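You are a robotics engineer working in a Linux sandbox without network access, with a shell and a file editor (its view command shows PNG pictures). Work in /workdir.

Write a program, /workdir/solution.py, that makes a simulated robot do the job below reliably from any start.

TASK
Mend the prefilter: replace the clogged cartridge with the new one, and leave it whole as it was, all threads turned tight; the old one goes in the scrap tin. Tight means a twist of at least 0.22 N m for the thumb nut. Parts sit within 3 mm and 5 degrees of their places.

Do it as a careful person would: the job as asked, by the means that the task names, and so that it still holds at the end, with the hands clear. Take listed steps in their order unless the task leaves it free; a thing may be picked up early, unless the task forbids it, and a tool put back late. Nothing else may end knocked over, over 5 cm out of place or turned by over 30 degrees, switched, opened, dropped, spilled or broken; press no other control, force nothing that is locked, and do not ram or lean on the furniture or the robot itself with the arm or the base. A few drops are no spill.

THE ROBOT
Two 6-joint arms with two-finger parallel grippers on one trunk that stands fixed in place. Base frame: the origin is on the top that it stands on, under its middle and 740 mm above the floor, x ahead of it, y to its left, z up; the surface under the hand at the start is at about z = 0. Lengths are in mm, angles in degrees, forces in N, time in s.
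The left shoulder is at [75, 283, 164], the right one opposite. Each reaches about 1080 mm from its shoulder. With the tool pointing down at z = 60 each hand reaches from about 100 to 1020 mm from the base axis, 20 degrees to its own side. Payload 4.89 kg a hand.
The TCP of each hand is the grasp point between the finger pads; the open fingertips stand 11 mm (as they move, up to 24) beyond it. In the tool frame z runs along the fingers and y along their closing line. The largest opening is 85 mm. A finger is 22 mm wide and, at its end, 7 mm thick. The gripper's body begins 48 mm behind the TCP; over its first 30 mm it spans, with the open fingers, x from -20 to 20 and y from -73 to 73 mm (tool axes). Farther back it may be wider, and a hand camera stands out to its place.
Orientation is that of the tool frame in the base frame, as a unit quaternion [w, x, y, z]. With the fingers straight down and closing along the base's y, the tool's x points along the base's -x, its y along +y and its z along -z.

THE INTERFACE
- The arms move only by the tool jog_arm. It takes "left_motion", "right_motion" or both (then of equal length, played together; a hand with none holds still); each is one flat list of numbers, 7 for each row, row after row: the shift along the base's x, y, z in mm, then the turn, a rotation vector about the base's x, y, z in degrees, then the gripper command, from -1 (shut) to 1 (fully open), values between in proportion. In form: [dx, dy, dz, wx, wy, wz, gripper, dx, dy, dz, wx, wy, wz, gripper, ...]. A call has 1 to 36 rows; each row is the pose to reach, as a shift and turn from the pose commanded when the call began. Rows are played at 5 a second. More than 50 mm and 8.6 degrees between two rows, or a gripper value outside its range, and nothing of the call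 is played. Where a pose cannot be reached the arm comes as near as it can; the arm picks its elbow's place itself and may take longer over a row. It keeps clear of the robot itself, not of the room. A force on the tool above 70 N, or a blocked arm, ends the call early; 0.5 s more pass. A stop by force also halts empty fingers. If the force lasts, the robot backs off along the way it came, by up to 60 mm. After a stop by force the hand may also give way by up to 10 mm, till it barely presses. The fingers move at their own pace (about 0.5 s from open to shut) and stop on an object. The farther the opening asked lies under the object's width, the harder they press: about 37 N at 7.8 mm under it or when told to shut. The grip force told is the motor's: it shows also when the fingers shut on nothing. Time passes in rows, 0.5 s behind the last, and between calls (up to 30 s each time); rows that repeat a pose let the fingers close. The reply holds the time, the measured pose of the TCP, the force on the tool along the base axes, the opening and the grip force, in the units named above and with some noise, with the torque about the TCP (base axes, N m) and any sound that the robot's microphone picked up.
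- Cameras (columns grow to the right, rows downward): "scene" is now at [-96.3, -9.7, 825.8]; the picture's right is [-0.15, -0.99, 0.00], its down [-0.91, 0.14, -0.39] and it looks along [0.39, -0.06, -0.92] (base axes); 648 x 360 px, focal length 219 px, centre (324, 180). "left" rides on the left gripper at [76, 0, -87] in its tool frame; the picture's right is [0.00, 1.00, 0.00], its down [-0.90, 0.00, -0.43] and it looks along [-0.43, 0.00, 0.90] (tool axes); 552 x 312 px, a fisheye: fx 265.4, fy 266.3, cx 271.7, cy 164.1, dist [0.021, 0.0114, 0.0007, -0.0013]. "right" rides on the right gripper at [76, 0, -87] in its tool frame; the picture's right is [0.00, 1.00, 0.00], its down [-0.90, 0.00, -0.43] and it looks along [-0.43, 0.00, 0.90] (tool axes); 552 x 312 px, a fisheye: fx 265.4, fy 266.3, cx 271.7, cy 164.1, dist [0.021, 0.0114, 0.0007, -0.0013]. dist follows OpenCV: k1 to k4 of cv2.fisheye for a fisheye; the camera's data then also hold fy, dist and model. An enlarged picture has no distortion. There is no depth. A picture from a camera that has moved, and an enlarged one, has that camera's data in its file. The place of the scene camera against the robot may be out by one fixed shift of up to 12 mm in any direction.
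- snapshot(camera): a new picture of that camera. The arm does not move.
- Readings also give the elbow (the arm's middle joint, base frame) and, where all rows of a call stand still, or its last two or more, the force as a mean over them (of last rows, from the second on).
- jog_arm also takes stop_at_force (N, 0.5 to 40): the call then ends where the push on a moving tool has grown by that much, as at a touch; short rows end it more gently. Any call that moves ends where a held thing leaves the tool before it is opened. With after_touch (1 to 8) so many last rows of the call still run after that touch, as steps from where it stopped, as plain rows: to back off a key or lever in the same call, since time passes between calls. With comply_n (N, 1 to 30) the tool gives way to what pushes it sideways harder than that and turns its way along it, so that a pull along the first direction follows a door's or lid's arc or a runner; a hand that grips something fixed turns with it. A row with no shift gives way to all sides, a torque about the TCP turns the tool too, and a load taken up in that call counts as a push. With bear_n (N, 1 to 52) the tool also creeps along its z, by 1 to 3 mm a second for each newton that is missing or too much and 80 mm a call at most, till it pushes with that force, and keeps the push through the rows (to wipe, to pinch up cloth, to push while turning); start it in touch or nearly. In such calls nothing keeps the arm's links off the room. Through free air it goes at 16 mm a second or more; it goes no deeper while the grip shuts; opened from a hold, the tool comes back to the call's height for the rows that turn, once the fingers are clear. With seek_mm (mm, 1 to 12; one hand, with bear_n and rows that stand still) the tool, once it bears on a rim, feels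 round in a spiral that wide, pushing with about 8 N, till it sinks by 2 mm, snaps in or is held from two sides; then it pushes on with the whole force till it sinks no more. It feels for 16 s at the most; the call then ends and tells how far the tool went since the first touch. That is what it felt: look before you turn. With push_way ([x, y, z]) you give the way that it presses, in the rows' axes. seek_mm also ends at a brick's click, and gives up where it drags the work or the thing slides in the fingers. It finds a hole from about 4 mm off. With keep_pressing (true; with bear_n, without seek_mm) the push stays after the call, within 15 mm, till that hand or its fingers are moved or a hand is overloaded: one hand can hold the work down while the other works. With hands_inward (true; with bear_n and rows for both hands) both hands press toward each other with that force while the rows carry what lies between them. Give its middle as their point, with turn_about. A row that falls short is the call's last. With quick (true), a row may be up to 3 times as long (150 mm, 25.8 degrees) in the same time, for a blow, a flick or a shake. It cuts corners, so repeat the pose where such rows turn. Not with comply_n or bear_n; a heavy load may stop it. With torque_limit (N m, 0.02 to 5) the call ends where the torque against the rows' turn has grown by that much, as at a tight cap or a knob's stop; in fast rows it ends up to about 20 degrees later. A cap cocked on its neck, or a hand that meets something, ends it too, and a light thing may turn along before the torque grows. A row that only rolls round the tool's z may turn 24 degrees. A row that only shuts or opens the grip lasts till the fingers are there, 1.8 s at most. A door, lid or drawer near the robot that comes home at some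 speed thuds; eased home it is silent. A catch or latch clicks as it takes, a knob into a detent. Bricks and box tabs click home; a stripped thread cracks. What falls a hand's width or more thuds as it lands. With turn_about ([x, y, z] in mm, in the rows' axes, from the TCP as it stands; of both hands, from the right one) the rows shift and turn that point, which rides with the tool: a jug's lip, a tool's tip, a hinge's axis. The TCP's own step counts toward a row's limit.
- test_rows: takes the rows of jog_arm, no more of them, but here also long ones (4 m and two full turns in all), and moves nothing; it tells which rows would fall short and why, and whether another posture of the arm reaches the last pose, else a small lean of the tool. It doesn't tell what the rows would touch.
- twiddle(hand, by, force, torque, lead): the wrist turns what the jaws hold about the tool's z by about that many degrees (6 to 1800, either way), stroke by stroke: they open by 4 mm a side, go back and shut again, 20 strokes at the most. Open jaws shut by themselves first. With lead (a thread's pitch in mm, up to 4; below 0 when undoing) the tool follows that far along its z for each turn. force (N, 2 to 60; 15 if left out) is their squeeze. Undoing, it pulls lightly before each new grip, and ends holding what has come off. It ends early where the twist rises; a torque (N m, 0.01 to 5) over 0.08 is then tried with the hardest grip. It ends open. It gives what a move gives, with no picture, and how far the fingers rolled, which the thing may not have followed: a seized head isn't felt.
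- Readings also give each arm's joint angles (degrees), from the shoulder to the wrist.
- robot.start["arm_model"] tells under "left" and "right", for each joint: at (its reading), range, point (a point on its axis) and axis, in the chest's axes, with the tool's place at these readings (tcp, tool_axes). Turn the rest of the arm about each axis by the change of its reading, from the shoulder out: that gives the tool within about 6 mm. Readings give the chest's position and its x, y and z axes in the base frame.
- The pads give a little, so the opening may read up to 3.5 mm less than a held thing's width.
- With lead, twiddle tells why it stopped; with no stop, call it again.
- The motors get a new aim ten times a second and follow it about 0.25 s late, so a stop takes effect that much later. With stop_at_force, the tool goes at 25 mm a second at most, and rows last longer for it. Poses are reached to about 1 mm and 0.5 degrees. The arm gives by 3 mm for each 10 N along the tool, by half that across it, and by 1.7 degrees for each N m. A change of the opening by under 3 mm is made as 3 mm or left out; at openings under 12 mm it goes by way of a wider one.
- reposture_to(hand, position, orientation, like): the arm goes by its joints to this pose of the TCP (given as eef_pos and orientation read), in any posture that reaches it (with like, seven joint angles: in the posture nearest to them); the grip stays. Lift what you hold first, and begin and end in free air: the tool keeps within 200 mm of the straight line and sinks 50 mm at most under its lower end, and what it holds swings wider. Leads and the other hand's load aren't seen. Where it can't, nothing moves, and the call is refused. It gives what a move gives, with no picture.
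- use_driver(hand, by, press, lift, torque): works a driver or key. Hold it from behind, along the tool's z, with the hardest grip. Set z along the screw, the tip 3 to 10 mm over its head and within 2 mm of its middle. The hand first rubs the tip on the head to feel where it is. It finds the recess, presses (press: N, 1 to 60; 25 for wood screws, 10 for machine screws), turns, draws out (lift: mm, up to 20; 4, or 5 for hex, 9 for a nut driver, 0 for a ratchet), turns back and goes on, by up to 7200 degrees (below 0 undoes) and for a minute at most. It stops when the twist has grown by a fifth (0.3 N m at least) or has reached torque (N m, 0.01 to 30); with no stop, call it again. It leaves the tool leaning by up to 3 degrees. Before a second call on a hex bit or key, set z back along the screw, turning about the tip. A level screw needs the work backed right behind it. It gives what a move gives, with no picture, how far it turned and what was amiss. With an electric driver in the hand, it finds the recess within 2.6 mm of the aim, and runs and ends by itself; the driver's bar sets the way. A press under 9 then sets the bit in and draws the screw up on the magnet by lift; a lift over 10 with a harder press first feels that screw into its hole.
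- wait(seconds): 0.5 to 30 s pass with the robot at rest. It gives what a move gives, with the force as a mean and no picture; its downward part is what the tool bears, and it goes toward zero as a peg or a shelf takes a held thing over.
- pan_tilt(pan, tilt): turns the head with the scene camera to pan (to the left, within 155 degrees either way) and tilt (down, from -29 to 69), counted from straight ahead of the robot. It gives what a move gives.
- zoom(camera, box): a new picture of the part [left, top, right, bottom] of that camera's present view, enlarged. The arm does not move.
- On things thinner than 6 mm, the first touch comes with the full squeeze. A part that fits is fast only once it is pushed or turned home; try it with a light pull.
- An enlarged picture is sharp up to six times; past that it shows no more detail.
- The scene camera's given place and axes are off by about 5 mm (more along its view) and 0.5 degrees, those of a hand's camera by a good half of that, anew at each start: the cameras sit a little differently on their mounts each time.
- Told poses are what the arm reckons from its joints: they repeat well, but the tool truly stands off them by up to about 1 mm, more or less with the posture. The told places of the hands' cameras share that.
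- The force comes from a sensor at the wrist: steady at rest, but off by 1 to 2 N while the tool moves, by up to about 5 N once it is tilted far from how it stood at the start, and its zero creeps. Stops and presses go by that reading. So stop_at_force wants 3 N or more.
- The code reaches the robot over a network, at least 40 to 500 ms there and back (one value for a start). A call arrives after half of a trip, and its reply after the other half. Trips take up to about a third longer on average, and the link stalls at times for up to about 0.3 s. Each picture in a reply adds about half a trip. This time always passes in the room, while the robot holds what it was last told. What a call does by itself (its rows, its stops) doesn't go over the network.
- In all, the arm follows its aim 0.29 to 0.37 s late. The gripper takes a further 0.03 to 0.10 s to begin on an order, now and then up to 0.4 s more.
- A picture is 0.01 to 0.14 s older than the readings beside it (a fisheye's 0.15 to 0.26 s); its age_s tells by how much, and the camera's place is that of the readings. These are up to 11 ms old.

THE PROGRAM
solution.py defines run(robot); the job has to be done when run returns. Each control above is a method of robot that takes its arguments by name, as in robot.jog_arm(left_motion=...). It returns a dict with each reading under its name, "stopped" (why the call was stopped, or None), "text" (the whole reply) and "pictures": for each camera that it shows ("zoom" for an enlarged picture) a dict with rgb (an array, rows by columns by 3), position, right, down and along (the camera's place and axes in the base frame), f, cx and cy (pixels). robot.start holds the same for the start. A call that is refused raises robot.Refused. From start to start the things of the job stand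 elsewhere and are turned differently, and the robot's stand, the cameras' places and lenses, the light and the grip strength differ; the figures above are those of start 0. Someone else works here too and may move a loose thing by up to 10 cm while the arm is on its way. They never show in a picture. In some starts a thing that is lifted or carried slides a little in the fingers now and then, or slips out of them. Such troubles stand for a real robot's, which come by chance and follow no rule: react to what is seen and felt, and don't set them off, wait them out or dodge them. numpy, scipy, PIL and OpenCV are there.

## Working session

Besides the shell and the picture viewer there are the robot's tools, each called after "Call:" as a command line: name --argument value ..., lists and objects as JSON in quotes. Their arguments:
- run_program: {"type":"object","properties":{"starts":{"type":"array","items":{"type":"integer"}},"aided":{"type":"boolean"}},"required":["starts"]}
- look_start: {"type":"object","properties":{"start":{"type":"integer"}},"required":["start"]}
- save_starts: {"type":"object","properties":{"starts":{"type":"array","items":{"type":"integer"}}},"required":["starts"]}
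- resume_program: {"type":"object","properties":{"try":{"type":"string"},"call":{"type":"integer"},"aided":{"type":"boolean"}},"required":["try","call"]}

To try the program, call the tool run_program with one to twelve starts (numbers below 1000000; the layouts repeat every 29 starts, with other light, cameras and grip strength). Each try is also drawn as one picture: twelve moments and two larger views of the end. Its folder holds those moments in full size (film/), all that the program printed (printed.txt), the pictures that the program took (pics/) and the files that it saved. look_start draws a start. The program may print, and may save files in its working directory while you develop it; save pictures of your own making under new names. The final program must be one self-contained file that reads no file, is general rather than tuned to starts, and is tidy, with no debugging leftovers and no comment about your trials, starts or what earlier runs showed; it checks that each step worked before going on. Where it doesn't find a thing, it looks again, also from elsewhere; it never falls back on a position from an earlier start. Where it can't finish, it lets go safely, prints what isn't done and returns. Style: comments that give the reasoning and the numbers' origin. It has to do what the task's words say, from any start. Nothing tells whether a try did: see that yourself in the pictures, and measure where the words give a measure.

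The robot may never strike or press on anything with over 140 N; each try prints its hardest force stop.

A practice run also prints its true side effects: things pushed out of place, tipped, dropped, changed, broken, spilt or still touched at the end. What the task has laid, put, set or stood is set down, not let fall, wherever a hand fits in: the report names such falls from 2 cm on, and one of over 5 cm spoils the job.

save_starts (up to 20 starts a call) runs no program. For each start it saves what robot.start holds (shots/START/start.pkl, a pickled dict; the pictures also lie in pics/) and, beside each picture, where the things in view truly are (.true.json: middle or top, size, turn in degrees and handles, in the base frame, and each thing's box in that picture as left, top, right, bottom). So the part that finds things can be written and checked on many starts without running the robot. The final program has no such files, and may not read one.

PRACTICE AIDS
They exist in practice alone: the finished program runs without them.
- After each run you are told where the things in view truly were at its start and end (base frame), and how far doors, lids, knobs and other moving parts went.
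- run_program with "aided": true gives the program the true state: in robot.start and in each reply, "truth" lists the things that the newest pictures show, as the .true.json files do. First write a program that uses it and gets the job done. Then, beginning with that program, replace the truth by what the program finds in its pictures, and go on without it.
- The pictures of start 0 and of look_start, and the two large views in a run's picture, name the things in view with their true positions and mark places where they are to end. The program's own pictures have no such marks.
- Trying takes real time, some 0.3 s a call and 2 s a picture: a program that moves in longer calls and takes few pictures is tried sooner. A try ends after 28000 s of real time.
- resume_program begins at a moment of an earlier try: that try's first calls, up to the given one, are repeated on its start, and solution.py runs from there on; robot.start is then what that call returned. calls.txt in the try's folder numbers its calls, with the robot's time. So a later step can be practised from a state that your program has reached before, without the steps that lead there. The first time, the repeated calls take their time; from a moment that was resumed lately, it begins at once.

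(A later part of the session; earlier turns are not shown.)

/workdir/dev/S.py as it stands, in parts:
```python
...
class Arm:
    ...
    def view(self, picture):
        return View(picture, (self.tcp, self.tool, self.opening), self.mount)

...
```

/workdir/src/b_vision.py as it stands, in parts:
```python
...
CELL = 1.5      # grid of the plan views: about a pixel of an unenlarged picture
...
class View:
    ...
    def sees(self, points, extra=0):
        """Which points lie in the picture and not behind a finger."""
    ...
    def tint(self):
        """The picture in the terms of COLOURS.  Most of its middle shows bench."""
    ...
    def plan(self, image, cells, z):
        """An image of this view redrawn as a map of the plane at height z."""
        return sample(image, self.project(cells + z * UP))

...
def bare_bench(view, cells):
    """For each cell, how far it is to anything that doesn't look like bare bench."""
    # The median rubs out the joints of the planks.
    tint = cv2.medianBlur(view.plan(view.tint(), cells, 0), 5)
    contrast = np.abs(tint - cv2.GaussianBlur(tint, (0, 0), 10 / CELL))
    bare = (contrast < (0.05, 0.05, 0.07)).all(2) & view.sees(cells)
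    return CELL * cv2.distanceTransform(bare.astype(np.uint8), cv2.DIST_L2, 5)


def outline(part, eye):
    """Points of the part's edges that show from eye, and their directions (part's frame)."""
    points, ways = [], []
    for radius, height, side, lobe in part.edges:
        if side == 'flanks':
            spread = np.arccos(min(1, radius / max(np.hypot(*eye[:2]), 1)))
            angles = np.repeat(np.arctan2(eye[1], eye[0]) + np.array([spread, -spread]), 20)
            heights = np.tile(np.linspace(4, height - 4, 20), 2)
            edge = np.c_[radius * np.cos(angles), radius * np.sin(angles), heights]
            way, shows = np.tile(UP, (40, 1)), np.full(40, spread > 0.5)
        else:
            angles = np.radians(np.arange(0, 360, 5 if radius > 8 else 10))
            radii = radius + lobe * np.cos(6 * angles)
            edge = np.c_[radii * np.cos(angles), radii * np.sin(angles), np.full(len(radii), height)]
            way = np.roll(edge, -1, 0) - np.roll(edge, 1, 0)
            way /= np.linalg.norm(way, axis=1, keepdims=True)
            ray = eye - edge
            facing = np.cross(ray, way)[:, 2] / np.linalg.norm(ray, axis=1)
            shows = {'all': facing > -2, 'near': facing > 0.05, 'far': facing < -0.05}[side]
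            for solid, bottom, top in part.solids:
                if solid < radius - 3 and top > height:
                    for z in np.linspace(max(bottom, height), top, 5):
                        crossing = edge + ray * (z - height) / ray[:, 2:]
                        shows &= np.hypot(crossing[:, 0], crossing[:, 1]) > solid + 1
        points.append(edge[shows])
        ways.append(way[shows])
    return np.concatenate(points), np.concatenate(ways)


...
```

```bash
cd /workdir && cat src/c_arm.py && cat dev/dbg.py && cat dev/mk.sh
```

```text
# -------------------------------------------------------------------- an arm

DOWN = np.diag([-1.0, 1.0, -1.0])       # tool axes at yaw 0: the camera is on the robot's side
PLUMB = np.eye(3)
TRAVEL = 310        # TCP height at which the fingertips clear the 265 mm leaflet
CARRY = 195         # height of a carried part's foot: clear of the whole filter
HOVER = 45          # TCP over a part's top for a close-up, with the fingertips still clear
PLAY = 18           # how much wider than a part the jaws open round it
# Out of the head camera's view and of the other arm's way.
REST = {'left': np.array([480.0, 400, 430]), 'right': np.array([480.0, -260, 430])}

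# A wall runs close along the right arm's base, and test_rows knows nothing of
# the room.  So the right elbow and wrist, some 65 mm thick about their middles,
# stay within 45 mm of the base's axis on that side; where a straight way would
# fold the elbow out farther, the hand goes round by DETOUR.
WALL_LIMIT = -465
DETOUR = np.array([400.0, -250, 0])

# The TCP's position, the tool's turn about the vertical (counted on past 180, as
# the wrist has to turn) and its lean in its own axes.
Pose = namedtuple('Pose', 'position yaw lean', defaults=[PLUMB])


def axes_of(pose):
    return turn(pose.yaw * UP) @ DOWN @ pose.lean


def line(start, goal, step, swing):
    """Poses from start to goal, at most step mm and swing degrees apart."""
    lean = Rotation.from_matrix(start.lean.T @ goal.lean).as_rotvec(degrees=True)
    shift, yaw = goal.position - start.position, goal.yaw - start.yaw
    count = int(max(np.linalg.norm(shift) / step, (abs(yaw) + np.linalg.norm(lean)) / swing)) + 1
    return [Pose(start.position + k * shift, start.yaw + k * yaw, start.lean @ turn(k * lean))
            for k in np.arange(1, count + 1) / count]


def rightmost_joint(pose):
    """The least y of the right arm's elbow and wrist at this pose.

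    The lengths are those of robot.start['arm_model']: the arm turns about
    (60, -420) with its shoulder 164 high; upper arm 425, forearm 392; the wrist
    then steps 133 to the left, 100 ahead and 242 along the tool to the TCP.
    """
    tool = axes_of(pose)[:, 2]
    wrist = pose.position - 242 * tool - (60, -420, 164)
    bearing = np.arctan2(wrist[1], wrist[0]) - np.arcsin(min(1, 133 / np.hypot(*wrist[:2])))
    ahead = np.array([np.cos(bearing), np.sin(bearing), 0])
    step = np.cross(tool, np.cross(UP, ahead))
    wrist -= 100 * step / np.linalg.norm(step)
    out, span = wrist @ ahead, np.hypot(wrist @ ahead, wrist[2])
    bend = np.arccos(np.clip((425 ** 2 + span ** 2 - 392 ** 2) / (2 * 425 * span), -1, 1))
    elbow = 425 * np.cos(np.arctan2(wrist[2], out) + bend)
    return -420 + min(elbow * ahead[1], out * ahead[1])


class Arm:
    """One arm with its gripper and camera.  readings is shared by both arms."""

    def __init__(self, robot, readings, side):
        self.robot, self.readings, self.side = robot, readings, side
        self.grip = self.opening / 42.5 - 1     # the gripper's standing order
        self.held = None                        # the part in the fingers
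        self.grasp = None                       # its foot and its axis, in the tool frame
        self.rod = None                         # the rod's foot as this arm measures it
        picture = robot.start['pictures'][side]
        self.mount = np.r_[(picture['position'] - self.tcp) @ self.tool, 0, 0, 0]
        self.first_view = self.view(picture)

    # What the arm tells.

    @property
    def tcp(self):
        return np.array(self.readings[self.side + '_eef_pos'], float)

    @property
    def tool(self):
        w, x, y, z = self.readings[self.side + '_orientation']
        return Rotation.from_quat([x, y, z, w]).as_matrix()

    @property
    def opening(self):
        return self.readings[self.side + '_grip_width']

    def joint(self, index):
        """The first or last joint's angle; the two arms count them opposite ways round."""
        return self.readings[self.side + '_joint angles'][index] * (1 if self.side == 'left' else -1)

    @property
    def pose(self):
        tool = self.tool
        yaw = np.degrees(np.arctan2(-tool[0, 1], tool[1, 1]))
        yaw += 360 * round((self.joint(-1) - self.joint(0) - yaw) / 360)
        return Pose(self.tcp, yaw, DOWN @ turn(-yaw * UP) @ tool)

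    @property
    def foot(self):
        """Where the held part's foot is."""
        return self.tcp + self.tool @ self.grasp[0]

    def call(self, control, **arguments):
        try:
            reply = getattr(self.robot, control)(**arguments)
        except self.robot.Refused as refusal:
            raise Mishap(f'{control} was refused: {refusal}') from refusal
        self.readings.update(reply)
        return reply

    # Looking.

    def view(self, picture):
        return View(picture, (self.tcp, self.tool, self.opening), self.mount)

    def snapshot(self):
        return self.view(self.call('snapshot', camera=self.side)['pictures'][self.side])

    def close_up(self, point, radius):
        # The camera rides on the tool, so the first picture tells where a point shows.
        first = self.first_view
        point = first.hand[0] + first.hand[1] @ ((point - self.tcp) @ self.tool)
        half = radius * first.picture['f'] / np.linalg.norm(point - first.camera()[0])
        pixel, size = first.project(point), first.log.shape[1::-1]
        box = np.r_[np.maximum(pixel - half, 0), np.minimum(pixel + half, size)]
        reply = self.call('zoom', camera=self.side, box=[int(edge) for edge in box])
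        return self.view(reply['pictures']['zoom'])

    def inspect(self, part, foot, axes=PLUMB, rise=2, tilt=0):
        """Measure a part that should be about there; None if it isn't."""
        view = self.close_up(foot + (part.height - 10) * axes[:, 2], part.face[1] + 28)
        return measure(view, part, foot, axes, rise, tilt)

    # Moving.

    def rows(self, poses):
        numbers, last = [], np.zeros(3)
        for pose in poses:
            vector = Rotation.from_matrix(axes_of(pose) @ self.tool.T).as_rotvec(degrees=True)
            if vector @ last < -90 ** 2:        # past half a turn: keep counting on
                vector *= 1 - 360 / np.linalg.norm(vector)
            numbers += [*(pose.position - self.tcp), *vector, self.grip]
            last = vector
        return [float(number) for number in numbers]

    def play(self, numbers, **options):
        """Run rows.  Tells whether one of the options' limits ended them."""
        stopped = self.call('jog_arm', **{self.side + '_motion': numbers}, **options)['stopped']
        if self.held and self.opening < self.held.width - 5:
            part, self.held = self.held, None
            raise Mishap(f'the {part.name} slipped out of the fingers')
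        if stopped and not options:
            raise Mishap(f'the {self.side} arm was stopped: {stopped}')
        return bool(stopped)

    def go(self, goal, speed=150, **options):
        """Move straight to a pose, and tell whether a limit ended the move first."""
        # Five rows a second; the last pose is repeated while the arm catches up.
        poses = line(self.pose, goal, speed / 5, 8) + [goal]
        for first in range(0, len(poses), 36):
            if self.play(self.rows(poses[first:first + 36]), **options):
                return True
        if np.linalg.norm(self.tcp - goal.position) > 6:
            raise Mishap(f'the {self.side} arm fell short of {goal.position.round()}')
        return False

    def settle(self, goal, speed=60):
        """Go to a pose in free air and trim away what the arm is off by."""
        for _ in range(3):
            self.go(goal, speed)
            off = Rotation.from_matrix(axes_of(goal) @ self.tool.T).magnitude()
            if np.linalg.norm(self.tcp - goal.position) < 0.35 and np.degrees(off) < 0.3:
                return

    def feel(self, goal, force, speed=25):
        """Move slowly toward a pose.  Tells whether something was met with this force."""
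        return self.go(goal, speed, stop_at_force=force)

    def shifted(self, shift):
        return self.pose._replace(position=self.tcp + shift)

    def lower(self, goal):
        """Come down through what should be free air, feeling for what may have been put there."""
        reach = self.tcp[2] - self.foot[2] if self.held else 24
        if self.tcp[2] > CARRY + reach > goal.position[2]:
            self.go(goal._replace(position=at_height(goal.position, CARRY + reach)))
        if self.feel(goal, 10):
            raise Mishap(f'something is in the way at {self.tcp.round()}')

    def travel_height(self):
        return max(TRAVEL, CARRY + self.held.height + self.held.lift if self.held else 0)

    def rise(self):
        if self.tcp[2] < self.travel_height() - 2:
            self.go(self.shifted((self.travel_height() - self.tcp[2]) * UP), 80 if self.held else 150)

    def route(self, goal):
        """Corners of a way to a pose, up and over everything, or None if there is none."""
        here = self.pose
        height = max(self.travel_height(), goal.position[2])
        up = here._replace(position=at_height(here.position, max(height, here.position[2])))
        over = goal._replace(position=at_height(goal.position, height))
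        ways = [[up, over, goal]]
        if self.side == 'right':
            ways.append([up, Pose(at_height(DETOUR, height), 0), over, goal])
        for way in ways:
            poses = [pose for start, end in zip([here] + way, way) for pose in line(start, end, 70, 30)]
            if self.side == 'right':
                # An arm that stands past the limit already may come back from it.
                limit = min(WALL_LIMIT, rightmost_joint(here) - 5, rightmost_joint(up) - 5)
                if min(map(rightmost_joint, poses)) < limit:
                    continue
            rows = self.rows(poses[::-1][::len(poses) // 37 + 1][::-1])
            if 'every row is in reach' in self.robot.test_rows(**{self.side + '_motion': rows}):
                return way
        return None

    def travel(self, way):
        """Follow a route as far as its last corner, over the goal."""
        self.rise()
        for corner in way[1:-1]:
            self.go(corner, 120 if self.held else 200)

    def travel_to(self, goal):
        way = self.route(goal)
        if way is None:
            raise Mishap(f'the {self.side} arm has no way to {goal.position.round()}')
        self.travel(way)

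    def rest(self):
        if np.linalg.norm(self.tcp - REST[self.side]) > 10:
            self.travel_to(Pose(REST[self.side], 0))

    # The wrist, for the nut.  Angles count anticlockwise as seen from above.

    def spin(self, angle, step=24, lead=0, **options):
        """Roll the tool, following a thread of this lead.  Tells whether a limit ended it."""
        count = int(abs(angle) / (step - 0.1)) + 1
        axis, numbers = -self.tool[:, 2], []
        for k in np.arange(1, count + 1) / count:
            numbers += [*(k * angle / 360 * lead * axis), *(k * angle * axis), self.grip]
        return self.play([float(number) for number in numbers], **options)

    def wind_to(self, wrist):
        self.spin(wrist - self.joint(-1))

    # The fingers.

    def set_jaws(self, grip):
        self.grip = float(np.clip(grip, -1, 1))
        self.play([0, 0, 0, 0, 0, 0, self.grip] * 3)

    def open_for(self, part):
        self.held = None
        for _ in range(2):
            self.set_jaws((part.width + PLAY) / 42.5 - 1)
            if abs(self.opening - part.width - PLAY) < 6:
                return
        raise Mishap('the jaws do not open')

    def clamp(self, part):
        for _ in range(2):
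            self.set_jaws(-1)
            if abs(self.opening - part.width) < 2.5:
                self.held = part
                self.grasp = (part.height + part.lift) * UP, -UP
                return
        raise Mishap(f'the jaws shut to {self.opening} mm, which is not the {part.name}')

    def check_grasp(self):
        """See how the part sits in the fingers now, for it may have slid."""
        foot, axis = self.grasp
        axes = self.tool @ Rotation.align_vectors([axis], [-UP])[0].as_matrix() @ DOWN
        seen = self.inspect(self.held, self.foot, axes, rise=4, tilt=6)
        if seen is None:
            raise Mishap(f'the {self.held.name} does not sit in the fingers as it should')
        self.grasp = (seen.foot - self.tcp) @ self.tool, seen.axes[:, 2] @ self.tool

    def holding_at(self, foot, yaw):
        """The pose in which the held part stands upright with its foot there."""
        own_foot, axis = self.grasp
        pose = Pose(foot, yaw, Rotation.align_vectors([-UP], [axis])[0].as_matrix())
        return pose._replace(position=foot - axes_of(pose) @ own_foot)


# ---- dev only
import builtins, traceback, time
np.set_printoptions(precision=1, suppress=True, linewidth=200)
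_log=open('log.txt','w'); _J=[None]; _n=[0]
def _L(*a):
    t=_J[0].left.readings['t'] if _J[0] else 0
    builtins.print(f'[{t:.0f} #{_n[0]}]',*a,file=_log,flush=True)
def print(*a): _L('PRINT',*a); builtins.print(*a)
_TN={'thumb nut':'thumb nut','housing':'filter housing','sealing disc':'sealing disc','clogged cartridge':'clogged cartridge','new cartridge':'new cartridge','prefilter':'filter housing'}
_K={}
def _tr(part):
    t=_K.get(_TN[part.name]); return t and (t['centre'][:2],t['foot_top_z'][0],t['yaw'],t['tilt'])
_call=Arm.call
def _c(self,control,**a):
    r=_call(self,control,**a); _n[0]+=1
    for t in r.get('truth') or []: _K[t['name']]=t
    ex=[l for l in r['text'].split('\n') if control=='jog_arm' and (not l.startswith(('t:','left','right','chest','head pan','stop','hardest')) or 'out of reach' in l)]
    if ex: _L('TEXT',ex)
    if r.get('stopped') and control=='jog_arm': _L('   stop',r['stopped'][:150] if 'as much as' not in r['stopped'] else '',{k:v for k,v in a.items() if 'motion' not in k},self.tcp,'yaw %.1f'%self.pose.yaw,r[self.side+'_force'],_tr(self.held) if self.held else '')
    return r
Arm.call=_c
_meas=measure
def measure(view,part,foot,axes=np.eye(3),rise=2,tilt=0):
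    s=_meas(view,part,foot,axes,rise,tilt)
    _L('   measure',part.name,'exp',foot,'->',*((s.foot,'tilt %.1f q %.2f'%(tilt_of(s.axes),s.quality),'spin %.1f'%(np.degrees(np.arctan2(s.axes[1,0],s.axes[0,0]))%60) if part is NUT else '') if s else ['NONE']),_tr(part) or '')
    return s
_ft=find_tin
def find_tin(view,c,r):
    o=_ft(view,c,r); _L('   tin',o[0],o[1],round(o[2],2)); return o
def _wrap(cls,name):
    f=getattr(cls,name)
    def g(self,*a,**k):
        if cls is Job: _J[0]=self
        _L(name,(self.arm if cls is Job else self).side,*[x.name if isinstance(x,Part) else x for x in a if not isinstance(x,list)])
        r=f(self,*a,**k)
        if name=='calibrate': _L('   rod',self.arm.rod,'mount',self.arm.mount)
        if name=='check_grasp': _L('   grasp top',self.grasp[0]+self.held.height*self.grasp[1],np.degrees(self.grasp[1][:2]))
        if name=='tighten': _L('   tight',r,'yaw %.1f'%self.arm.pose.yaw,_tr(NUT))
        return r
    setattr(cls,name,g)
for _m in 'get_ready calibrate take_off discard put_on fasten recover search set_down unscrew start_thread screw_on tighten fit_on_rod scrap grip'.split(): _wrap(Job,_m)
_wrap(Arm,'check_grasp')
#!/bin/sh
# mk.sh [extra dev files...]  -> solution.py
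cd /workdir; cat src/[a-z]_*.py "$@" > solution.py; cat src/[a-z]_*.py > dev/S.py
```

```bash
cd /workdir && cat src/d_job.py
```

```text
# ------------------------------------------------------------------- the job

BENCH, BENCH_REACH = np.array([330.0, -20, 0]), 360     # the part of the bench that is searched
STROKE = 280        # of the wrist's 350 degrees
TRIES = 8           # goes at one step before giving up

# The hand as boxes in the tool frame: least and greatest x, half width in y
# (None: just outside the opening) and how far it reaches below the TCP.
HAND = ((-12, 12, None, 24),        # fingers
        (-20, 20, 73, -20),         # their links
        (-45, 45, 45, -78),         # body
        (45, 110, 32, -55))         # camera


class Job:
    def __init__(self, robot):
        self.robot = robot
        readings = dict(robot.start)
        self.left, self.right = (Arm(robot, readings, side) for side in ('left', 'right'))
        self.arm = self.left        # the one at work; the other one rests
        self.places = {}            # each part's foot, as last seen
        self.rod = None
        self.tin = None             # middle, yaw
        self.head_shift = np.zeros(3)       # what the head camera is off by
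        self.cells = grid(BENCH, BENCH_REACH)
        self.bare = None            # for each cell, how far the bench is bare round it
        self.tight = False

    # Where things are.

    def on_rod(self, part):
        return apart(self.places[part], self.rod) < 12

    def fitted(self, part):
        foot = self.places[part]
        return apart(foot, self.rod) < 2.5 and abs(foot[2] - part.seat) < 1.8

    def in_tin(self, part):
        middle, yaw = self.tin
        return (np.abs((self.places[part] - middle) @ turn(yaw * UP))[:2] < TIN_SIZE / 2 - 15).all()

    def obstacles(self, but):
        """Everything but one part, as upright cylinders: middle, radius, height."""
        things = [(self.rod, 80, 36), (self.rod, 33, FILTER.height), (self.tin[0], 95, TIN_RIM)]
        return things + [(foot, part.face[1] + 3, foot[2] + part.height)
                         for part, foot in self.places.items() if part is not but]

    def yaws(self, part, foot):
        """Yaws for gripping the part there, those first that keep the hand clear."""
        tcp = foot + (part.height + part.lift) * UP
        others = [thing for thing in self.obstacles(part) if apart(thing[0], foot) > 12]

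        def cost(yaw):
            gap = 25        # more than this is as good as any
            for middle, radius, height in others:
                x, y, _ = (middle - tcp) @ axes_of(Pose(tcp, yaw))
                for least, greatest, half, below in HAND:
                    if tcp[2] - below < height + 8:
                        half = half or (part.width + PLAY) / 2 + 10
                        away = np.hypot(max(least - x, x - greatest, 0), max(abs(y) - half, 0))
                        gap = min(gap, away - radius)
            # Near yaw 0 the camera and the links keep away from the leaflet at the back.
            return abs(yaw) / 12 - gap

        return sorted(range(-135, 136, 15), key=cost)

    def survey(self):
        """The bench through the head camera, with both arms out of its way."""
        self.arm.rest()
        view = View(self.arm.call('snapshot', camera='scene')['pictures']['scene'])
        corners = view.project(BENCH + np.array([[x, y, 0] for x in (-260, 290) for y in (-400, 400)]))
        box = np.r_[np.maximum(corners.min(0), 0), np.minimum(corners.max(0), view.log.shape[1::-1])]
        picture = self.arm.call('zoom', camera='scene', box=[int(edge) for edge in box])['pictures']['zoom']
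        return View({**picture, 'position': picture['position'] + self.head_shift})

    def lookouts(self):
        """Views of the bench from the hands, for what the head camera misses."""
        for arm, x, y in ((self.left, 330, 60), (self.left, 330, 300), (self.left, 220, 100),
                          (self.right, 380, -230), (self.right, 330, -60)):
            self.use(arm)
            way = arm.route(Pose(np.array([x, y, 380.0]), 0))
            if way:
                arm.travel(way)
                yield arm.snapshot()

    def views(self):
        yield self.survey()
        yield from self.lookouts()

    def confirm(self, part, feet):
        """Enlarge each guess; note and return the first at which the part really stands."""
        for foot in feet:
            if any(apart(foot, place) < 20 for other, place in self.places.items()
                   if other is not part and place[2] < 20 and other.edges is part.edges):
                continue            # that is the other cartridge
            seen = self.arm.inspect(part, foot, rise=4)
            # The height tells a part from its picture in the leaflet.
            if seen and abs(seen.foot[2] - foot[2]) < 8:
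                self.places[part] = seen.foot
                return seen
        return None

    def glance(self):
        """Look round from where the hand is, and note what has been moved."""
        view = self.arm.snapshot()
        middle, yaw, score = find_tin(view, self.tin[0], 110)
        if score > 0.72:            # the leaflet's panels and the planks make up to 0.6
            self.tin = middle, yaw
        for part, foot in self.places.items():
            if part is not self.arm.held and not self.on_rod(part):
                feet = guesses(view, part, foot, 110)
                if all(apart(guess, foot) > 10 for guess in feet):
                    self.confirm(part, feet[:1])
        return view

    def search(self, part):
        """Find a part that isn't where it was last seen."""
        if self.on_rod(part) or apart(self.places[part], self.rod) < 60:
            self.arm.travel_to(Pose(at_height(self.rod, TRAVEL), 0))
            if self.confirm(part, [at_height(self.rod, part.seat + 4 * (part is NUT))]):
                return
        for view in self.views():
            for guess in guesses(view, part, BENCH, BENCH_REACH):
                if self.reach([Pose(at_height(guess, TRAVEL), yaw) for yaw in (0, -90, 90, -135, 135)]):
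                    if self.confirm(part, guesses(self.arm.snapshot(), part, guess, 10)[:1]):
                        return
        raise Mishap(f'the {part.name} is nowhere to be seen')

    # Choosing an arm.

    def use(self, arm):
        if arm is not self.arm:
            self.arm.rest()
            self.arm = arm

    def reach(self, poses, either_arm=True):
        """Bring a hand over the first of these poses that it can get to, and return that."""
        other = self.right if self.arm is self.left else self.left
        for arm in (self.arm, other) if either_arm else (self.arm,):
            self.use(arm)
            for pose in poses:
                way = arm.route(pose)
                if way:
                    arm.travel(way)
                    return pose
        return None

    # Getting ready.

    def get_ready(self):
        self.right.rest()
        self.left.rest()
        self.arm.call('pan_tilt', pan=-5, tilt=64)      # the bench between the two shoulders
        rough = next((guess for view in self.views()
                      for guess in guesses(view, FILTER, BENCH, BENCH_REACH)[:1]), None)
        if rough is None:
            raise Mishap('the prefilter is nowhere to be seen')
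        for arm in (self.right, self.left):
            self.use(arm)
            self.calibrate(rough)
        self.rod = self.left.rod
        self.places = {part: at_height(self.rod, part.seat) for part in (NUT, HOUSING, DISC, OLD)}
        view = self.survey()
        for guess in guesses(view, FILTER, self.rod, 0)[:1]:
            self.head_shift += self.rod - guess
        view = self.survey()
        self.bare = bare_bench(view, self.cells)
        self.seek_tin()
        new = next((guess for view in self.views()
                    for guess in guesses(view, NEW, BENCH, BENCH_REACH)[:1]), None)
        if new is None:
            raise Mishap('the new cartridge is nowhere to be seen')
        self.places[NEW] = new

    def seek_tin(self):
        for view in self.views():
            middle, yaw, score = find_tin(view, BENCH, BENCH_REACH - 60)
            if score > 0.72:
                self.tin = middle, yaw
                return
        raise Mishap('the scrap tin is nowhere to be seen')

    def calibrate(self, rough):
        """Find the rod's axis and the camera's mount together.

        The filter stands still while the wrist turns over it, so whatever of it
        seems to turn along is the camera's error; two heights part the camera's
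        shift from its turn.
        """
        arm = self.arm
        arm.travel_to(Pose(at_height(rough, TRAVEL), 0))
        found = guesses(arm.snapshot(), FILTER, rough, 20)
        if not found:
            raise Mishap('the hand camera does not see the prefilter')
        rod, views, sightings = found[0], [], []
        low = FILTER.height + HOVER
        for z, yaw in ((TRAVEL, 0), (TRAVEL, -100), (low, -100), (low, 0), (low, 100)):
            arm.settle(Pose(at_height(rod, z), yaw), 100)
            views.append(arm.close_up(rod + 165 * UP, 58))
            sightings.append(measure(views[-1], FILTER, rod, rise=4))
            if sightings[-1] is None:
                raise Mishap('the hand camera cannot make out the prefilter')
        # First without the turn: each view shows the rod off by the camera's shift.
        matrix = np.vstack([np.c_[np.eye(3)[:, :2], -view.hand[1]] for view in views])
        x, y, *shift = np.linalg.lstsq(matrix, np.concatenate([s.foot for s in sightings]), rcond=None)[0]
        for view in views:
            view.mount = arm.mount + np.r_[shift, 0, 0, 0]
        best = fit(views, FILTER, np.array([x, y, 0]), sightings[-1].axes, rise=0.6, calibrate=True)
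        if best.quality < 0.6:
            raise Mishap('the views of the prefilter do not agree')
        arm.rod, arm.mount = at_height(best.foot, 0), best.mount

    # Picking up.

    def approach(self, part, either_arm=True):
        """Bring the open hand close over the part and measure where it stands."""
        for _ in range(5):
            foot = self.places[part]
            tcp = foot + (part.height + part.lift) * UP
            pose = self.reach([Pose(tcp, yaw) for yaw in self.yaws(part, foot)], either_arm)
            if pose is None:
                raise Mishap(f'the {part.name} is out of reach')
            self.arm.open_for(part)
            if not self.on_rod(part):
                if not self.confirm(part, guesses(self.glance(), part, foot, 110)):
                    self.search(part)
                    continue
                if apart(self.places[part], foot) > 10:
                    continue        # it has been moved: choose arm and yaw anew
            self.arm.lower(Pose(self.places[part] + (part.height + HOVER) * UP, pose.yaw))
            if self.look_closely(part) and apart(self.places[part], self.arm.tcp) < 10:
                return
            if self.on_rod(part):
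                self.search(part)
        raise Mishap(f'the {part.name} keeps getting away')

    def look_closely(self, part):
        seen = self.arm.inspect(part, self.places[part], rise=3)
        if seen:
            self.places[part] = seen.foot
        return seen

    def grip(self, part):
        """From close over the part, take hold of it."""
        arm, foot = self.arm, self.places[part]
        if part is NUT and self.on_rod(part):
            foot = at_height(arm.rod, foot[2])
        yaw = arm.pose.yaw
        arm.settle(Pose(at_height(foot, arm.tcp[2]), yaw))
        pose = Pose(foot + (part.height + part.lift) * UP, yaw)
        if arm.feel(pose, 8):
            raise Mishap(f'the fingers met something beside the {part.name}')
        arm.settle(pose)
        arm.clamp(part)

    # Putting down.

    def let_go(self):
        """Open the fingers, back off and see that the part stands."""
        arm, part = self.arm, self.arm.held
        self.places[part] = arm.foot
        arm.open_for(part)
        arm.go(arm.shifted((HOVER - part.lift) * UP), 60)
        if not self.look_closely(part):
            raise Mishap(f'the {part.name} does not stand where it was put')

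    def set_down(self, spot, yaw):
        """From over the spot, stand the held part on it."""
        arm, part = self.arm, self.arm.held
        arm.lower(arm.holding_at(spot + 15 * UP, yaw))
        if not arm.feel(arm.holding_at(spot - 8 * UP, yaw), 4, speed=15):
            arm.check_grasp()
            raise Mishap(f'the {part.name} felt nothing under it')
        if arm.foot[2] > spot[2] + 3:
            arm.check_grasp()
            if arm.foot[2] > spot[2] + 3:
                raise Mishap(f'something lies under the {part.name}')
        self.let_go()

    def parking_spots(self, part):
        """Spots of bare bench, those first that leave room for the hand and are near the filter."""
        cells, bare = self.cells[::14, ::14], self.bare[::14, ::14]
        room = np.min([np.linalg.norm((cells - middle)[..., :2], axis=2) - radius
                       for middle, radius, _ in self.obstacles(part)], axis=0)
        # 85 from the next thing lets the open hand, 73 to each side, in at any yaw.
        score = np.minimum(room, 85) + np.minimum(bare, 70) - np.linalg.norm(cells - self.rod, axis=2) / 10
        # Keep well inside the reach: off the head's post and the arms' own bases.
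        score[(cells[..., 0] < 170) | (np.abs(cells[..., 1]) > 290) | (room < 45) | (bare < 40)] = 0
        return [cells[np.unravel_index(k, score.shape)]
                for k in np.argsort(-score, axis=None)[:25] if score.flat[k] > 0]

    def park(self):
        """Stand the held part on free bench."""
        arm, part = self.arm, self.arm.held
        arm.rise()
        arm.check_grasp()
        for _ in range(4):
            spots = [(spot, yaw) for spot in self.parking_spots(part) for yaw in self.yaws(part, spot)[:1]]
            poses = [arm.holding_at(spot, yaw) for spot, yaw in spots]
            pose = self.reach(poses, either_arm=False)
            if pose is None:
                break
            spot, yaw = next(place for place, own in zip(spots, poses) if own is pose)
            self.glance()
            if all(apart(spot, middle) > radius + 45 for middle, radius, _ in self.obstacles(part)):
                arm.check_grasp()
                return self.set_down(spot, yaw)
        raise Mishap(f'there is no free spot for the {part.name}')

    def tin_spots(self):
        """Spots on the tin's floor, from its middle outward, with 10 mm to spare at the walls."""
        middle, yaw = self.tin
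        offsets = [(x, y, TIN_FLOOR) for x in (0, -18, 18, -35, 35) for y in (0, -20, 20)]
        return [(middle + turn(yaw * UP) @ offset, hand)
                for offset in sorted(offsets, key=np.linalg.norm) for hand in (0, -70, 70, -135, 135)]

    def choose_arm_for_tin(self):
        self.seek_tin()
        for spot, yaw in self.tin_spots():
            for arm in (self.left, self.right):
                if arm.route(Pose(spot + (OLD.height + OLD.lift) * UP, yaw)):
                    return self.use(arm)
        raise Mishap('the scrap tin is out of reach')

    def scrap(self):
        """Stand the held cartridge in the tin."""
        arm = self.arm
        arm.rise()
        arm.check_grasp()
        for _ in range(4):
            spots, expected = self.tin_spots(), self.tin[0]
            poses = [arm.holding_at(spot, yaw) for spot, yaw in spots]
            pose = self.reach(poses, either_arm=False)
            if pose is None:
                break
            spot, yaw = next(place for place, own in zip(spots, poses) if own is pose)
            # The cartridge hides a side of the tin, so less of the rim has to do.
            middle, tin_yaw, score = find_tin(arm.snapshot(), expected, 110)
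            if score < 0.55:
                break
            self.tin = middle, tin_yaw
            if apart(middle, expected) < 5:
                arm.check_grasp()
                return self.set_down(spot, yaw)
        raise Mishap('the tin is not to be reached where it was')

    def bring_over_rod(self):
        """Hold the part upright over the rod's tip, as it sits in the fingers now."""
        arm = self.arm
        arm.rise()
        arm.travel_to(arm.holding_at(at_height(arm.rod, CARRY), 0))
        arm.go(arm.holding_at(at_height(arm.rod, CARRY), 0), 100)
        arm.check_grasp()
        arm.settle(arm.holding_at(at_height(arm.rod, ROD_TOP + 8), 0))

    def fit_on_rod(self):
        """Slide the held part down the rod to its seat."""
        arm, part = self.arm, self.arm.held
        self.bring_over_rod()
        goal = arm.holding_at(at_height(arm.rod, part.seat - 6), 0)
        for force in (8, 8, 15, 25):
            touched = arm.feel(goal, force)
            if touched and arm.foot[2] < part.seat + 2.5:
                return self.let_go()
            arm.check_grasp()
            if touched and arm.foot[2] < part.seat + 2.5:
                return self.let_go()
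            if touched:
                # It stands on a chamfer or a rim: feel round for the way in.
                arm.play([0, 0, 0, 0, 0, 0, arm.grip] * 3, bear_n=force, seek_mm=4)
            goal = arm.shifted((part.seat - 6 - arm.foot[2]) * UP)
        raise Mishap(f'the {part.name} does not go down to its seat')

    # The nut.

    def regrip_nut(self, wrist):
        """Let go of the nut on the rod, wind the wrist back and grip it squarely again."""
        arm = self.arm
        arm.open_for(NUT)
        arm.wind_to(wrist)
        arm.settle(Pose(at_height(arm.rod, self.places[NUT][2] + NUT.height + NUT.lift), arm.pose.yaw))
        arm.clamp(NUT)

    def turn_nut(self, angle, **options):
        """Turn the held nut along its thread.  Tells whether a limit ended that."""
        before = self.arm.pose.yaw
        stopped = self.arm.spin(angle, lead=PITCH, **options)
        self.places[NUT] = self.places[NUT] + (self.arm.pose.yaw - before) / 360 * PITCH * UP
        return stopped

    def thread_holds(self):
        # The arm gives 3 mm for 10 N, so a nut on its thread stops this pull within 8 mm.
        return self.arm.feel(self.arm.shifted(8 * UP), 7, speed=15)

    def unscrew(self):
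        """Turn the nut, held on the rod, till it comes off."""
        # The rod stands 12 mm out of the housing: no more turns than that can be needed.
        for _ in range(int((ROD_TOP - NUT.seat) / PITCH * 360 / STROKE)):
            self.regrip_nut(-STROKE / 2)
            self.turn_nut(STROKE, step=20)
            if not self.thread_holds():
                self.arm.go(self.arm.shifted(15 * UP), 60)
                return self.arm.wind_to(0)
        raise Mishap('the nut does not come off')

    def start_thread(self):
        """Set the held nut on the rod's tip and turn it till the thread has caught."""
        arm = self.arm
        self.bring_over_rod()
        for _ in range(4):
            arm.wind_to(STROKE / 2)
            arm.check_grasp()
            # The nut's own tilt shows only to 2 degrees; less than 4 is left to the thread.
            if arm.grasp[1][2] > -np.cos(np.radians(4)) or np.hypot(*arm.grasp[0][:2]) > 2.5:
                raise Mishap('the nut has slid in the fingers')
            top = arm.grasp[0] + NUT.height * arm.grasp[1]
            arm.grasp = top + NUT.height * UP, -UP
            arm.settle(arm.holding_at(at_height(arm.rod, ROD_TOP + 5), arm.pose.yaw))
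            if not arm.feel(arm.shifted(-18 * UP), 5, speed=10):
                raise Mishap('the nut missed the rod')
            # A nut that runs true takes next to no twist; a cocked one binds.
            binds = arm.spin(-STROKE, step=12, bear_n=5, torque_limit=0.15)
            self.places[NUT] = arm.foot + 1.5 * UP      # the push of 5 N bends the arm by that
            if binds:
                arm.wind_to(STROKE / 2 + 20)
            if self.thread_holds():
                return
            arm.go(arm.shifted(8 * UP), 60)
        raise Mishap('the nut does not catch the thread')

    def screw_on(self):
        """Run the held nut down on the housing and tighten it."""
        arm = self.arm
        if not self.on_rod(NUT) or not self.thread_holds():
            self.start_thread()
        self.let_go()
        self.grip(NUT)
        for _ in range(int((ROD_TOP - NUT.seat) / PITCH * 360 / STROKE)):
            self.regrip_nut(STROKE / 2)
            # Running takes 0.02 N m, so 0.14 is the seat.
            if self.turn_nut(-STROKE, step=12, torque_limit=0.14) and self.tighten():
                return self.let_go()
        raise Mishap('the nut does not come tight')

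    def tighten(self):
        """Pull the seated nut tight with a fresh grip.  Tells whether it took the twist."""
        self.regrip_nut(60)
        # The twist's reading chatters by nearly as much as the twist itself, so the
        # limit is about twice the 0.22 N m asked for.  A few degrees more make sure
        # of it and are well short of harming the thread.
        self.tight = self.turn_nut(-45, step=3, torque_limit=0.5)
        if self.tight:
            self.turn_nut(-10, step=2.5)
        return self.tight

    # The steps.

    def take_off(self, part):
        self.approach(part)
        if self.on_rod(part):
            self.grip(part)
            if part is NUT:
                self.unscrew()
            self.park()

    def discard(self):
        self.choose_arm_for_tin()
        self.approach(OLD, either_arm=False)
        if not self.in_tin(OLD):
            self.grip(OLD)
            self.scrap()
        self.check_tin()

    def check_tin(self):
        self.arm.rise()
        self.glance()
        if not self.in_tin(OLD):
            raise Mishap('the clogged cartridge is not in the tin')

    def put_on(self, part):
        self.approach(part)
        if not self.fitted(part):
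            self.grip(part)
            self.fit_on_rod()
        if not self.fitted(part):
            raise Mishap(f'the {part.name} does not sit in its place')

    def fasten(self):
        self.approach(NUT)
        self.grip(NUT)
        self.screw_on()
        if not (self.tight and self.fitted(NUT)):
            raise Mishap('the nut is tight before it is down on the housing')

    def recover(self):
        """After a mishap: free the hand, without letting anything fall."""
        arm = self.arm
        if arm.held is NUT and apart(arm.tcp, self.rod) < 12 and self.thread_holds():
            arm.open_for(NUT)
        if arm.held:
            self.park()
        elif arm.opening < 80 and arm.grip < -0.9:
            arm.set_jaws(0.6)
        arm.rise()
        arm.wind_to(0) if abs(arm.joint(-1)) > 135 else None

    def persist(self, step):
        for attempt in range(TRIES):
            try:
                if attempt:
                    self.recover()
                step()
                return True
            except Mishap as mishap:
                print(f'Mishap: {mishap}.')
        return False

    def stand_back(self):
        try:
            self.recover()
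            self.arm.rest()
        except Mishap as mishap:
            print(f'Could not stand back: {mishap}.')


def run(robot):
    job = Job(robot)
    steps = [('find the things', job.get_ready),
             ('unscrew the thumb nut', lambda: job.take_off(NUT)),
             ('take off the housing', lambda: job.take_off(HOUSING)),
             ('take off the sealing disc', lambda: job.take_off(DISC)),
             ('put the clogged cartridge in the scrap tin', job.discard),
             ('fit the new cartridge', lambda: job.put_on(NEW)),
             ('fit the sealing disc', lambda: job.put_on(DISC)),
             ('fit the housing', lambda: job.put_on(HOUSING)),
             ('screw the thumb nut tight', job.fasten)]
    while steps and job.persist(steps[0][1]):
        steps.pop(0)
    job.stand_back()
    print('Not done: ' + '; '.join(name for name, _ in steps) + '.' if steps else 'The prefilter is mended.')
```

```bash
cd /workdir && python - <<'E'
import re
p='src/b_vision.py'; s=open(p).read()
old=s[s.index("    # The median rubs out the joints"):s.index("def outline(")]
new='''    tint = cv2.medianBlur(view.plan(view.tint(), cells, 0), 5)
    contrast = np.abs(tint - cv2.GaussianBlur(tint, (0, 0), 10 / CELL))
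    marked = (contrast > (0.05, 0.05, 0.07)).any(2).astype(np.uint8)
    # What is under 6 mm across is a joint of the planks.
    marked = cv2.morphologyEx(marked, cv2.MORPH_OPEN, np.ones((4, 4), np.uint8))
    return CELL * cv2.distanceTransform((1 - marked) * view.sees(cells), cv2.DIST_L2, 5)


'''
s=s.replace(old,new); open(p,'w').write(s)
E
dev/mk.sh dev/dbg.py; ls dev; cat dev/vd.py; cat dev/data.py; ls -t /tmp/*.py dev/*.py | head
```

```text
S.py
ba.py
base.py
baseline_solution.py
data.py
dbg.py
e1.py
e10.py
e11.py
e12.py
e2.py
e3.py
e4.py
e5.py
e6.py
e7.py
e8.py
e9.py
h6.py
lib0.py
mk.sh
quiet.py
v1.py
vd.py
import sys; sys.path.insert(0,'/workdir/dev')
from data import *
from scipy.spatial.transform import Rotation
import S as V
np.set_printoptions(precision=2,suppress=True,linewidth=200)
NAMES={'thumb nut':V.NUT,'filter housing':V.HOUSING,'sealing disc':V.DISC,'clogged cartridge':V.OLD,'new cartridge':V.NEW}
def mkview(d,err=np.array([76.,0,-87,0,0,0])):
    if 'scene' in d['tag']: return V.View(d['pic'])
    w,x,y,z=d['quat']; return V.View(d['pic'],(np.array(d['pos']),Rotation.from_quat([x,y,z,w]).as_matrix(),d['w']),err)
def foot(d,n):
    t=d['truth'][n]; return np.array([*t['centre'][:2],t['foot_top_z'][0]])
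def draw(view,part,s,txt='',window=1):
    im=cv2.resize(view.picture['rgb'][:,:,::-1],None,fx=2,fy=2,interpolation=cv2.INTER_CUBIC)
    ex=s.mount-view.mount; m=V.match(view,part,s.foot,s.axes,ex,window)
    if m:
        uv=view.project(s.foot+m[0]@s.axes.T,ex)
        e=((uv-m[1])*m[2]).sum(1)
        for p,w,ee in zip(uv,m[3],e): cv2.circle(im,tuple(int(round((c*2+.5)*8)) for c in p),20,(0,255,0) if w>.4 and abs(ee)<.45 else (0,255,255) if w>.4 else (255,0,255),-1,cv2.LINE_AA,3)
    cv2.putText(im,txt,(5,35),0,1.1,(0,255,255),2); return im
import pickle,glob,cv2,numpy as np
def load(f):
    d=pickle.load(open(f,'rb')); p=d['pic']
    p['rgb']=cv2.imdecode(np.frombuffer(p.pop('png'),np.uint8),1); d['file']=f
    return d
def loadall(pat): return [load(f) for f in sorted(glob.glob(pat))]
def bgr(d,txt=None):
    im=d['pic']['rgb'][:,:,::-1].copy(); cv2.putText(im,txt or d['file'].split('/')[-1][2:-4],(5,22),0,0.8,(0,255,255),2); return im
def sheet(ims,out,cols=4,sz=400,h=None):
    o=[]; h=h or sz
    for im in ims:
        s=min(sz/im.shape[1],h/im.shape[0]); im=cv2.resize(im,(int(im.shape[1]*s),int(im.shape[0]*s)),interpolation=cv2.INTER_AREA)
        c=np.zeros((h,sz,3),np.uint8); c[:im.shape[0],:im.shape[1]]=im; o.append(c)
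    while len(o)%cols: o.append(np.zeros((h,sz,3),np.uint8))
    cv2.imwrite(out,np.vstack([np.hstack(o[i:i+cols]) for i in range(0,len(o),cols)]))
dev/S.py
/tmp/t7.py
dev/dbg.py
/tmp/t5.py
dev/vd.py
/tmp/t6.py
dev/baseline_solution.py
/tmp/t4.py
/tmp/t3.py
dev/v1.py
```

Call:
run_program --starts '[0]' --aided true

```text
start 0: the program crashed; ended at 0 s after 1 calls; force stops 0; side effects: none; picture: runs/020_start0/film.png
truly, at the start (base frame, mm): new cartridge middle [171.0, 98.0, 48.0], turned 122.0 degrees; sealing disc middle [340.0, 120.0, 130.0], turned -90.0 degrees; filter housing middle [340.0, 120.0, 94.0], turned -90.0 degrees; thumb nut middle [340.0, 120.0, 173.0], turned -90.0 degrees; clogged cartridge middle [340.0, 120.0, 74.0], turned -90.0 degrees; scrap top [317.0, -116.0, 4.0], turned 4.0 degrees; leaflet middle [555.0, 251.0, 133.0], turned -98.0 degrees; scrap tin middle [317.0, -116.0, 18.0], turned 4.0 degrees
truly, at the end (base frame, mm): new cartridge middle [171.0, 98.0, 48.0], turned 122.0 degrees; sealing disc middle [340.0, 120.0, 130.0], turned -90.0 degrees; filter housing middle [340.0, 120.0, 94.0], turned -90.0 degrees; thumb nut middle [340.0, 120.0, 173.0], turned -90.0 degrees; clogged cartridge middle [340.0, 120.0, 74.0], turned -90.0 degrees; scrap top [317.0, -116.0, 4.0], turned 4.0 degrees; leaflet middle [555.0, 251.0, 133.0], turned -98.0 degrees; scrap tin middle [317.0, -116.0, 18.0], turned 4.0 degrees
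Traceback (most recent call last):
  File "solution.py", line 1206, in run
    while steps and job.persist(steps[0][1]):
                    ~~~~~~~~~~~^^^^^^^^^^^^^
  File "solution.py", line 1181, in persist
    step()
    ~~~~^^
  File "solution.py", line 1245, in g
    r=f(self,*a,**k)
  File "solution.py", line 820, in get_ready
    self.right.rest()
    ~~~~~~~~~~~~~~~^^
  File "solution.py", line 616, in rest
    self.travel_to(Pose(REST[self.side], 0))
    ~~~~~~~~~~~~~~^^^^^^^^^^^^^^^^^^^^^^^^^^
  File "solution.py", line 609, in travel_to
    way = self.route(goal)
  File "solution.py", line 598, in route
    if 'every row is in reach' in self.robot.test_rows(**{self.side + '_motion': rows}):
                                  ~~~~~~~~~~~~~~~~~~~~^^^^^^^^^^^^^^^^^^^^^^^^^^^^^^^^^
Refused: 1.0023529411764707 is not a number from -1 to 1
```

Call:
run_program --starts '[0]' --aided true

```text
start 0: the program ran to its end; ended at 741 s after 429 calls; force stops 0; side effects: none; picture: runs/021_start0/film.png
truly, at the start (base frame, mm): new cartridge middle [171.0, 98.0, 48.0], turned 122.0 degrees; sealing disc middle [340.0, 120.0, 130.0], turned -90.0 degrees; filter housing middle [340.0, 120.0, 94.0], turned -90.0 degrees; thumb nut middle [340.0, 120.0, 173.0], turned -90.0 degrees; clogged cartridge middle [340.0, 120.0, 74.0], turned -90.0 degrees; scrap top [317.0, -116.0, 4.0], turned 4.0 degrees; leaflet middle [555.0, 251.0, 133.0], turned -98.0 degrees; scrap tin middle [317.0, -116.0, 18.0], turned 4.0 degrees
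truly, at the end (base frame, mm): new cartridge middle [340.0, 119.0, 74.0], turned 126.0 degrees; sealing disc middle [340.0, 119.0, 130.0], turned -89.0 degrees; filter housing middle [340.0, 120.0, 94.0], turned -90.0 degrees; thumb nut middle [340.0, 120.0, 173.0], turned -8.0 degrees; clogged cartridge middle [314.0, -118.0, 52.0], turned -86.0 degrees; scrap top [317.0, -116.0, 4.0], turned 4.0 degrees; leaflet middle [555.0, 251.0, 133.0], turned -98.0 degrees
The prefilter is mended.
```

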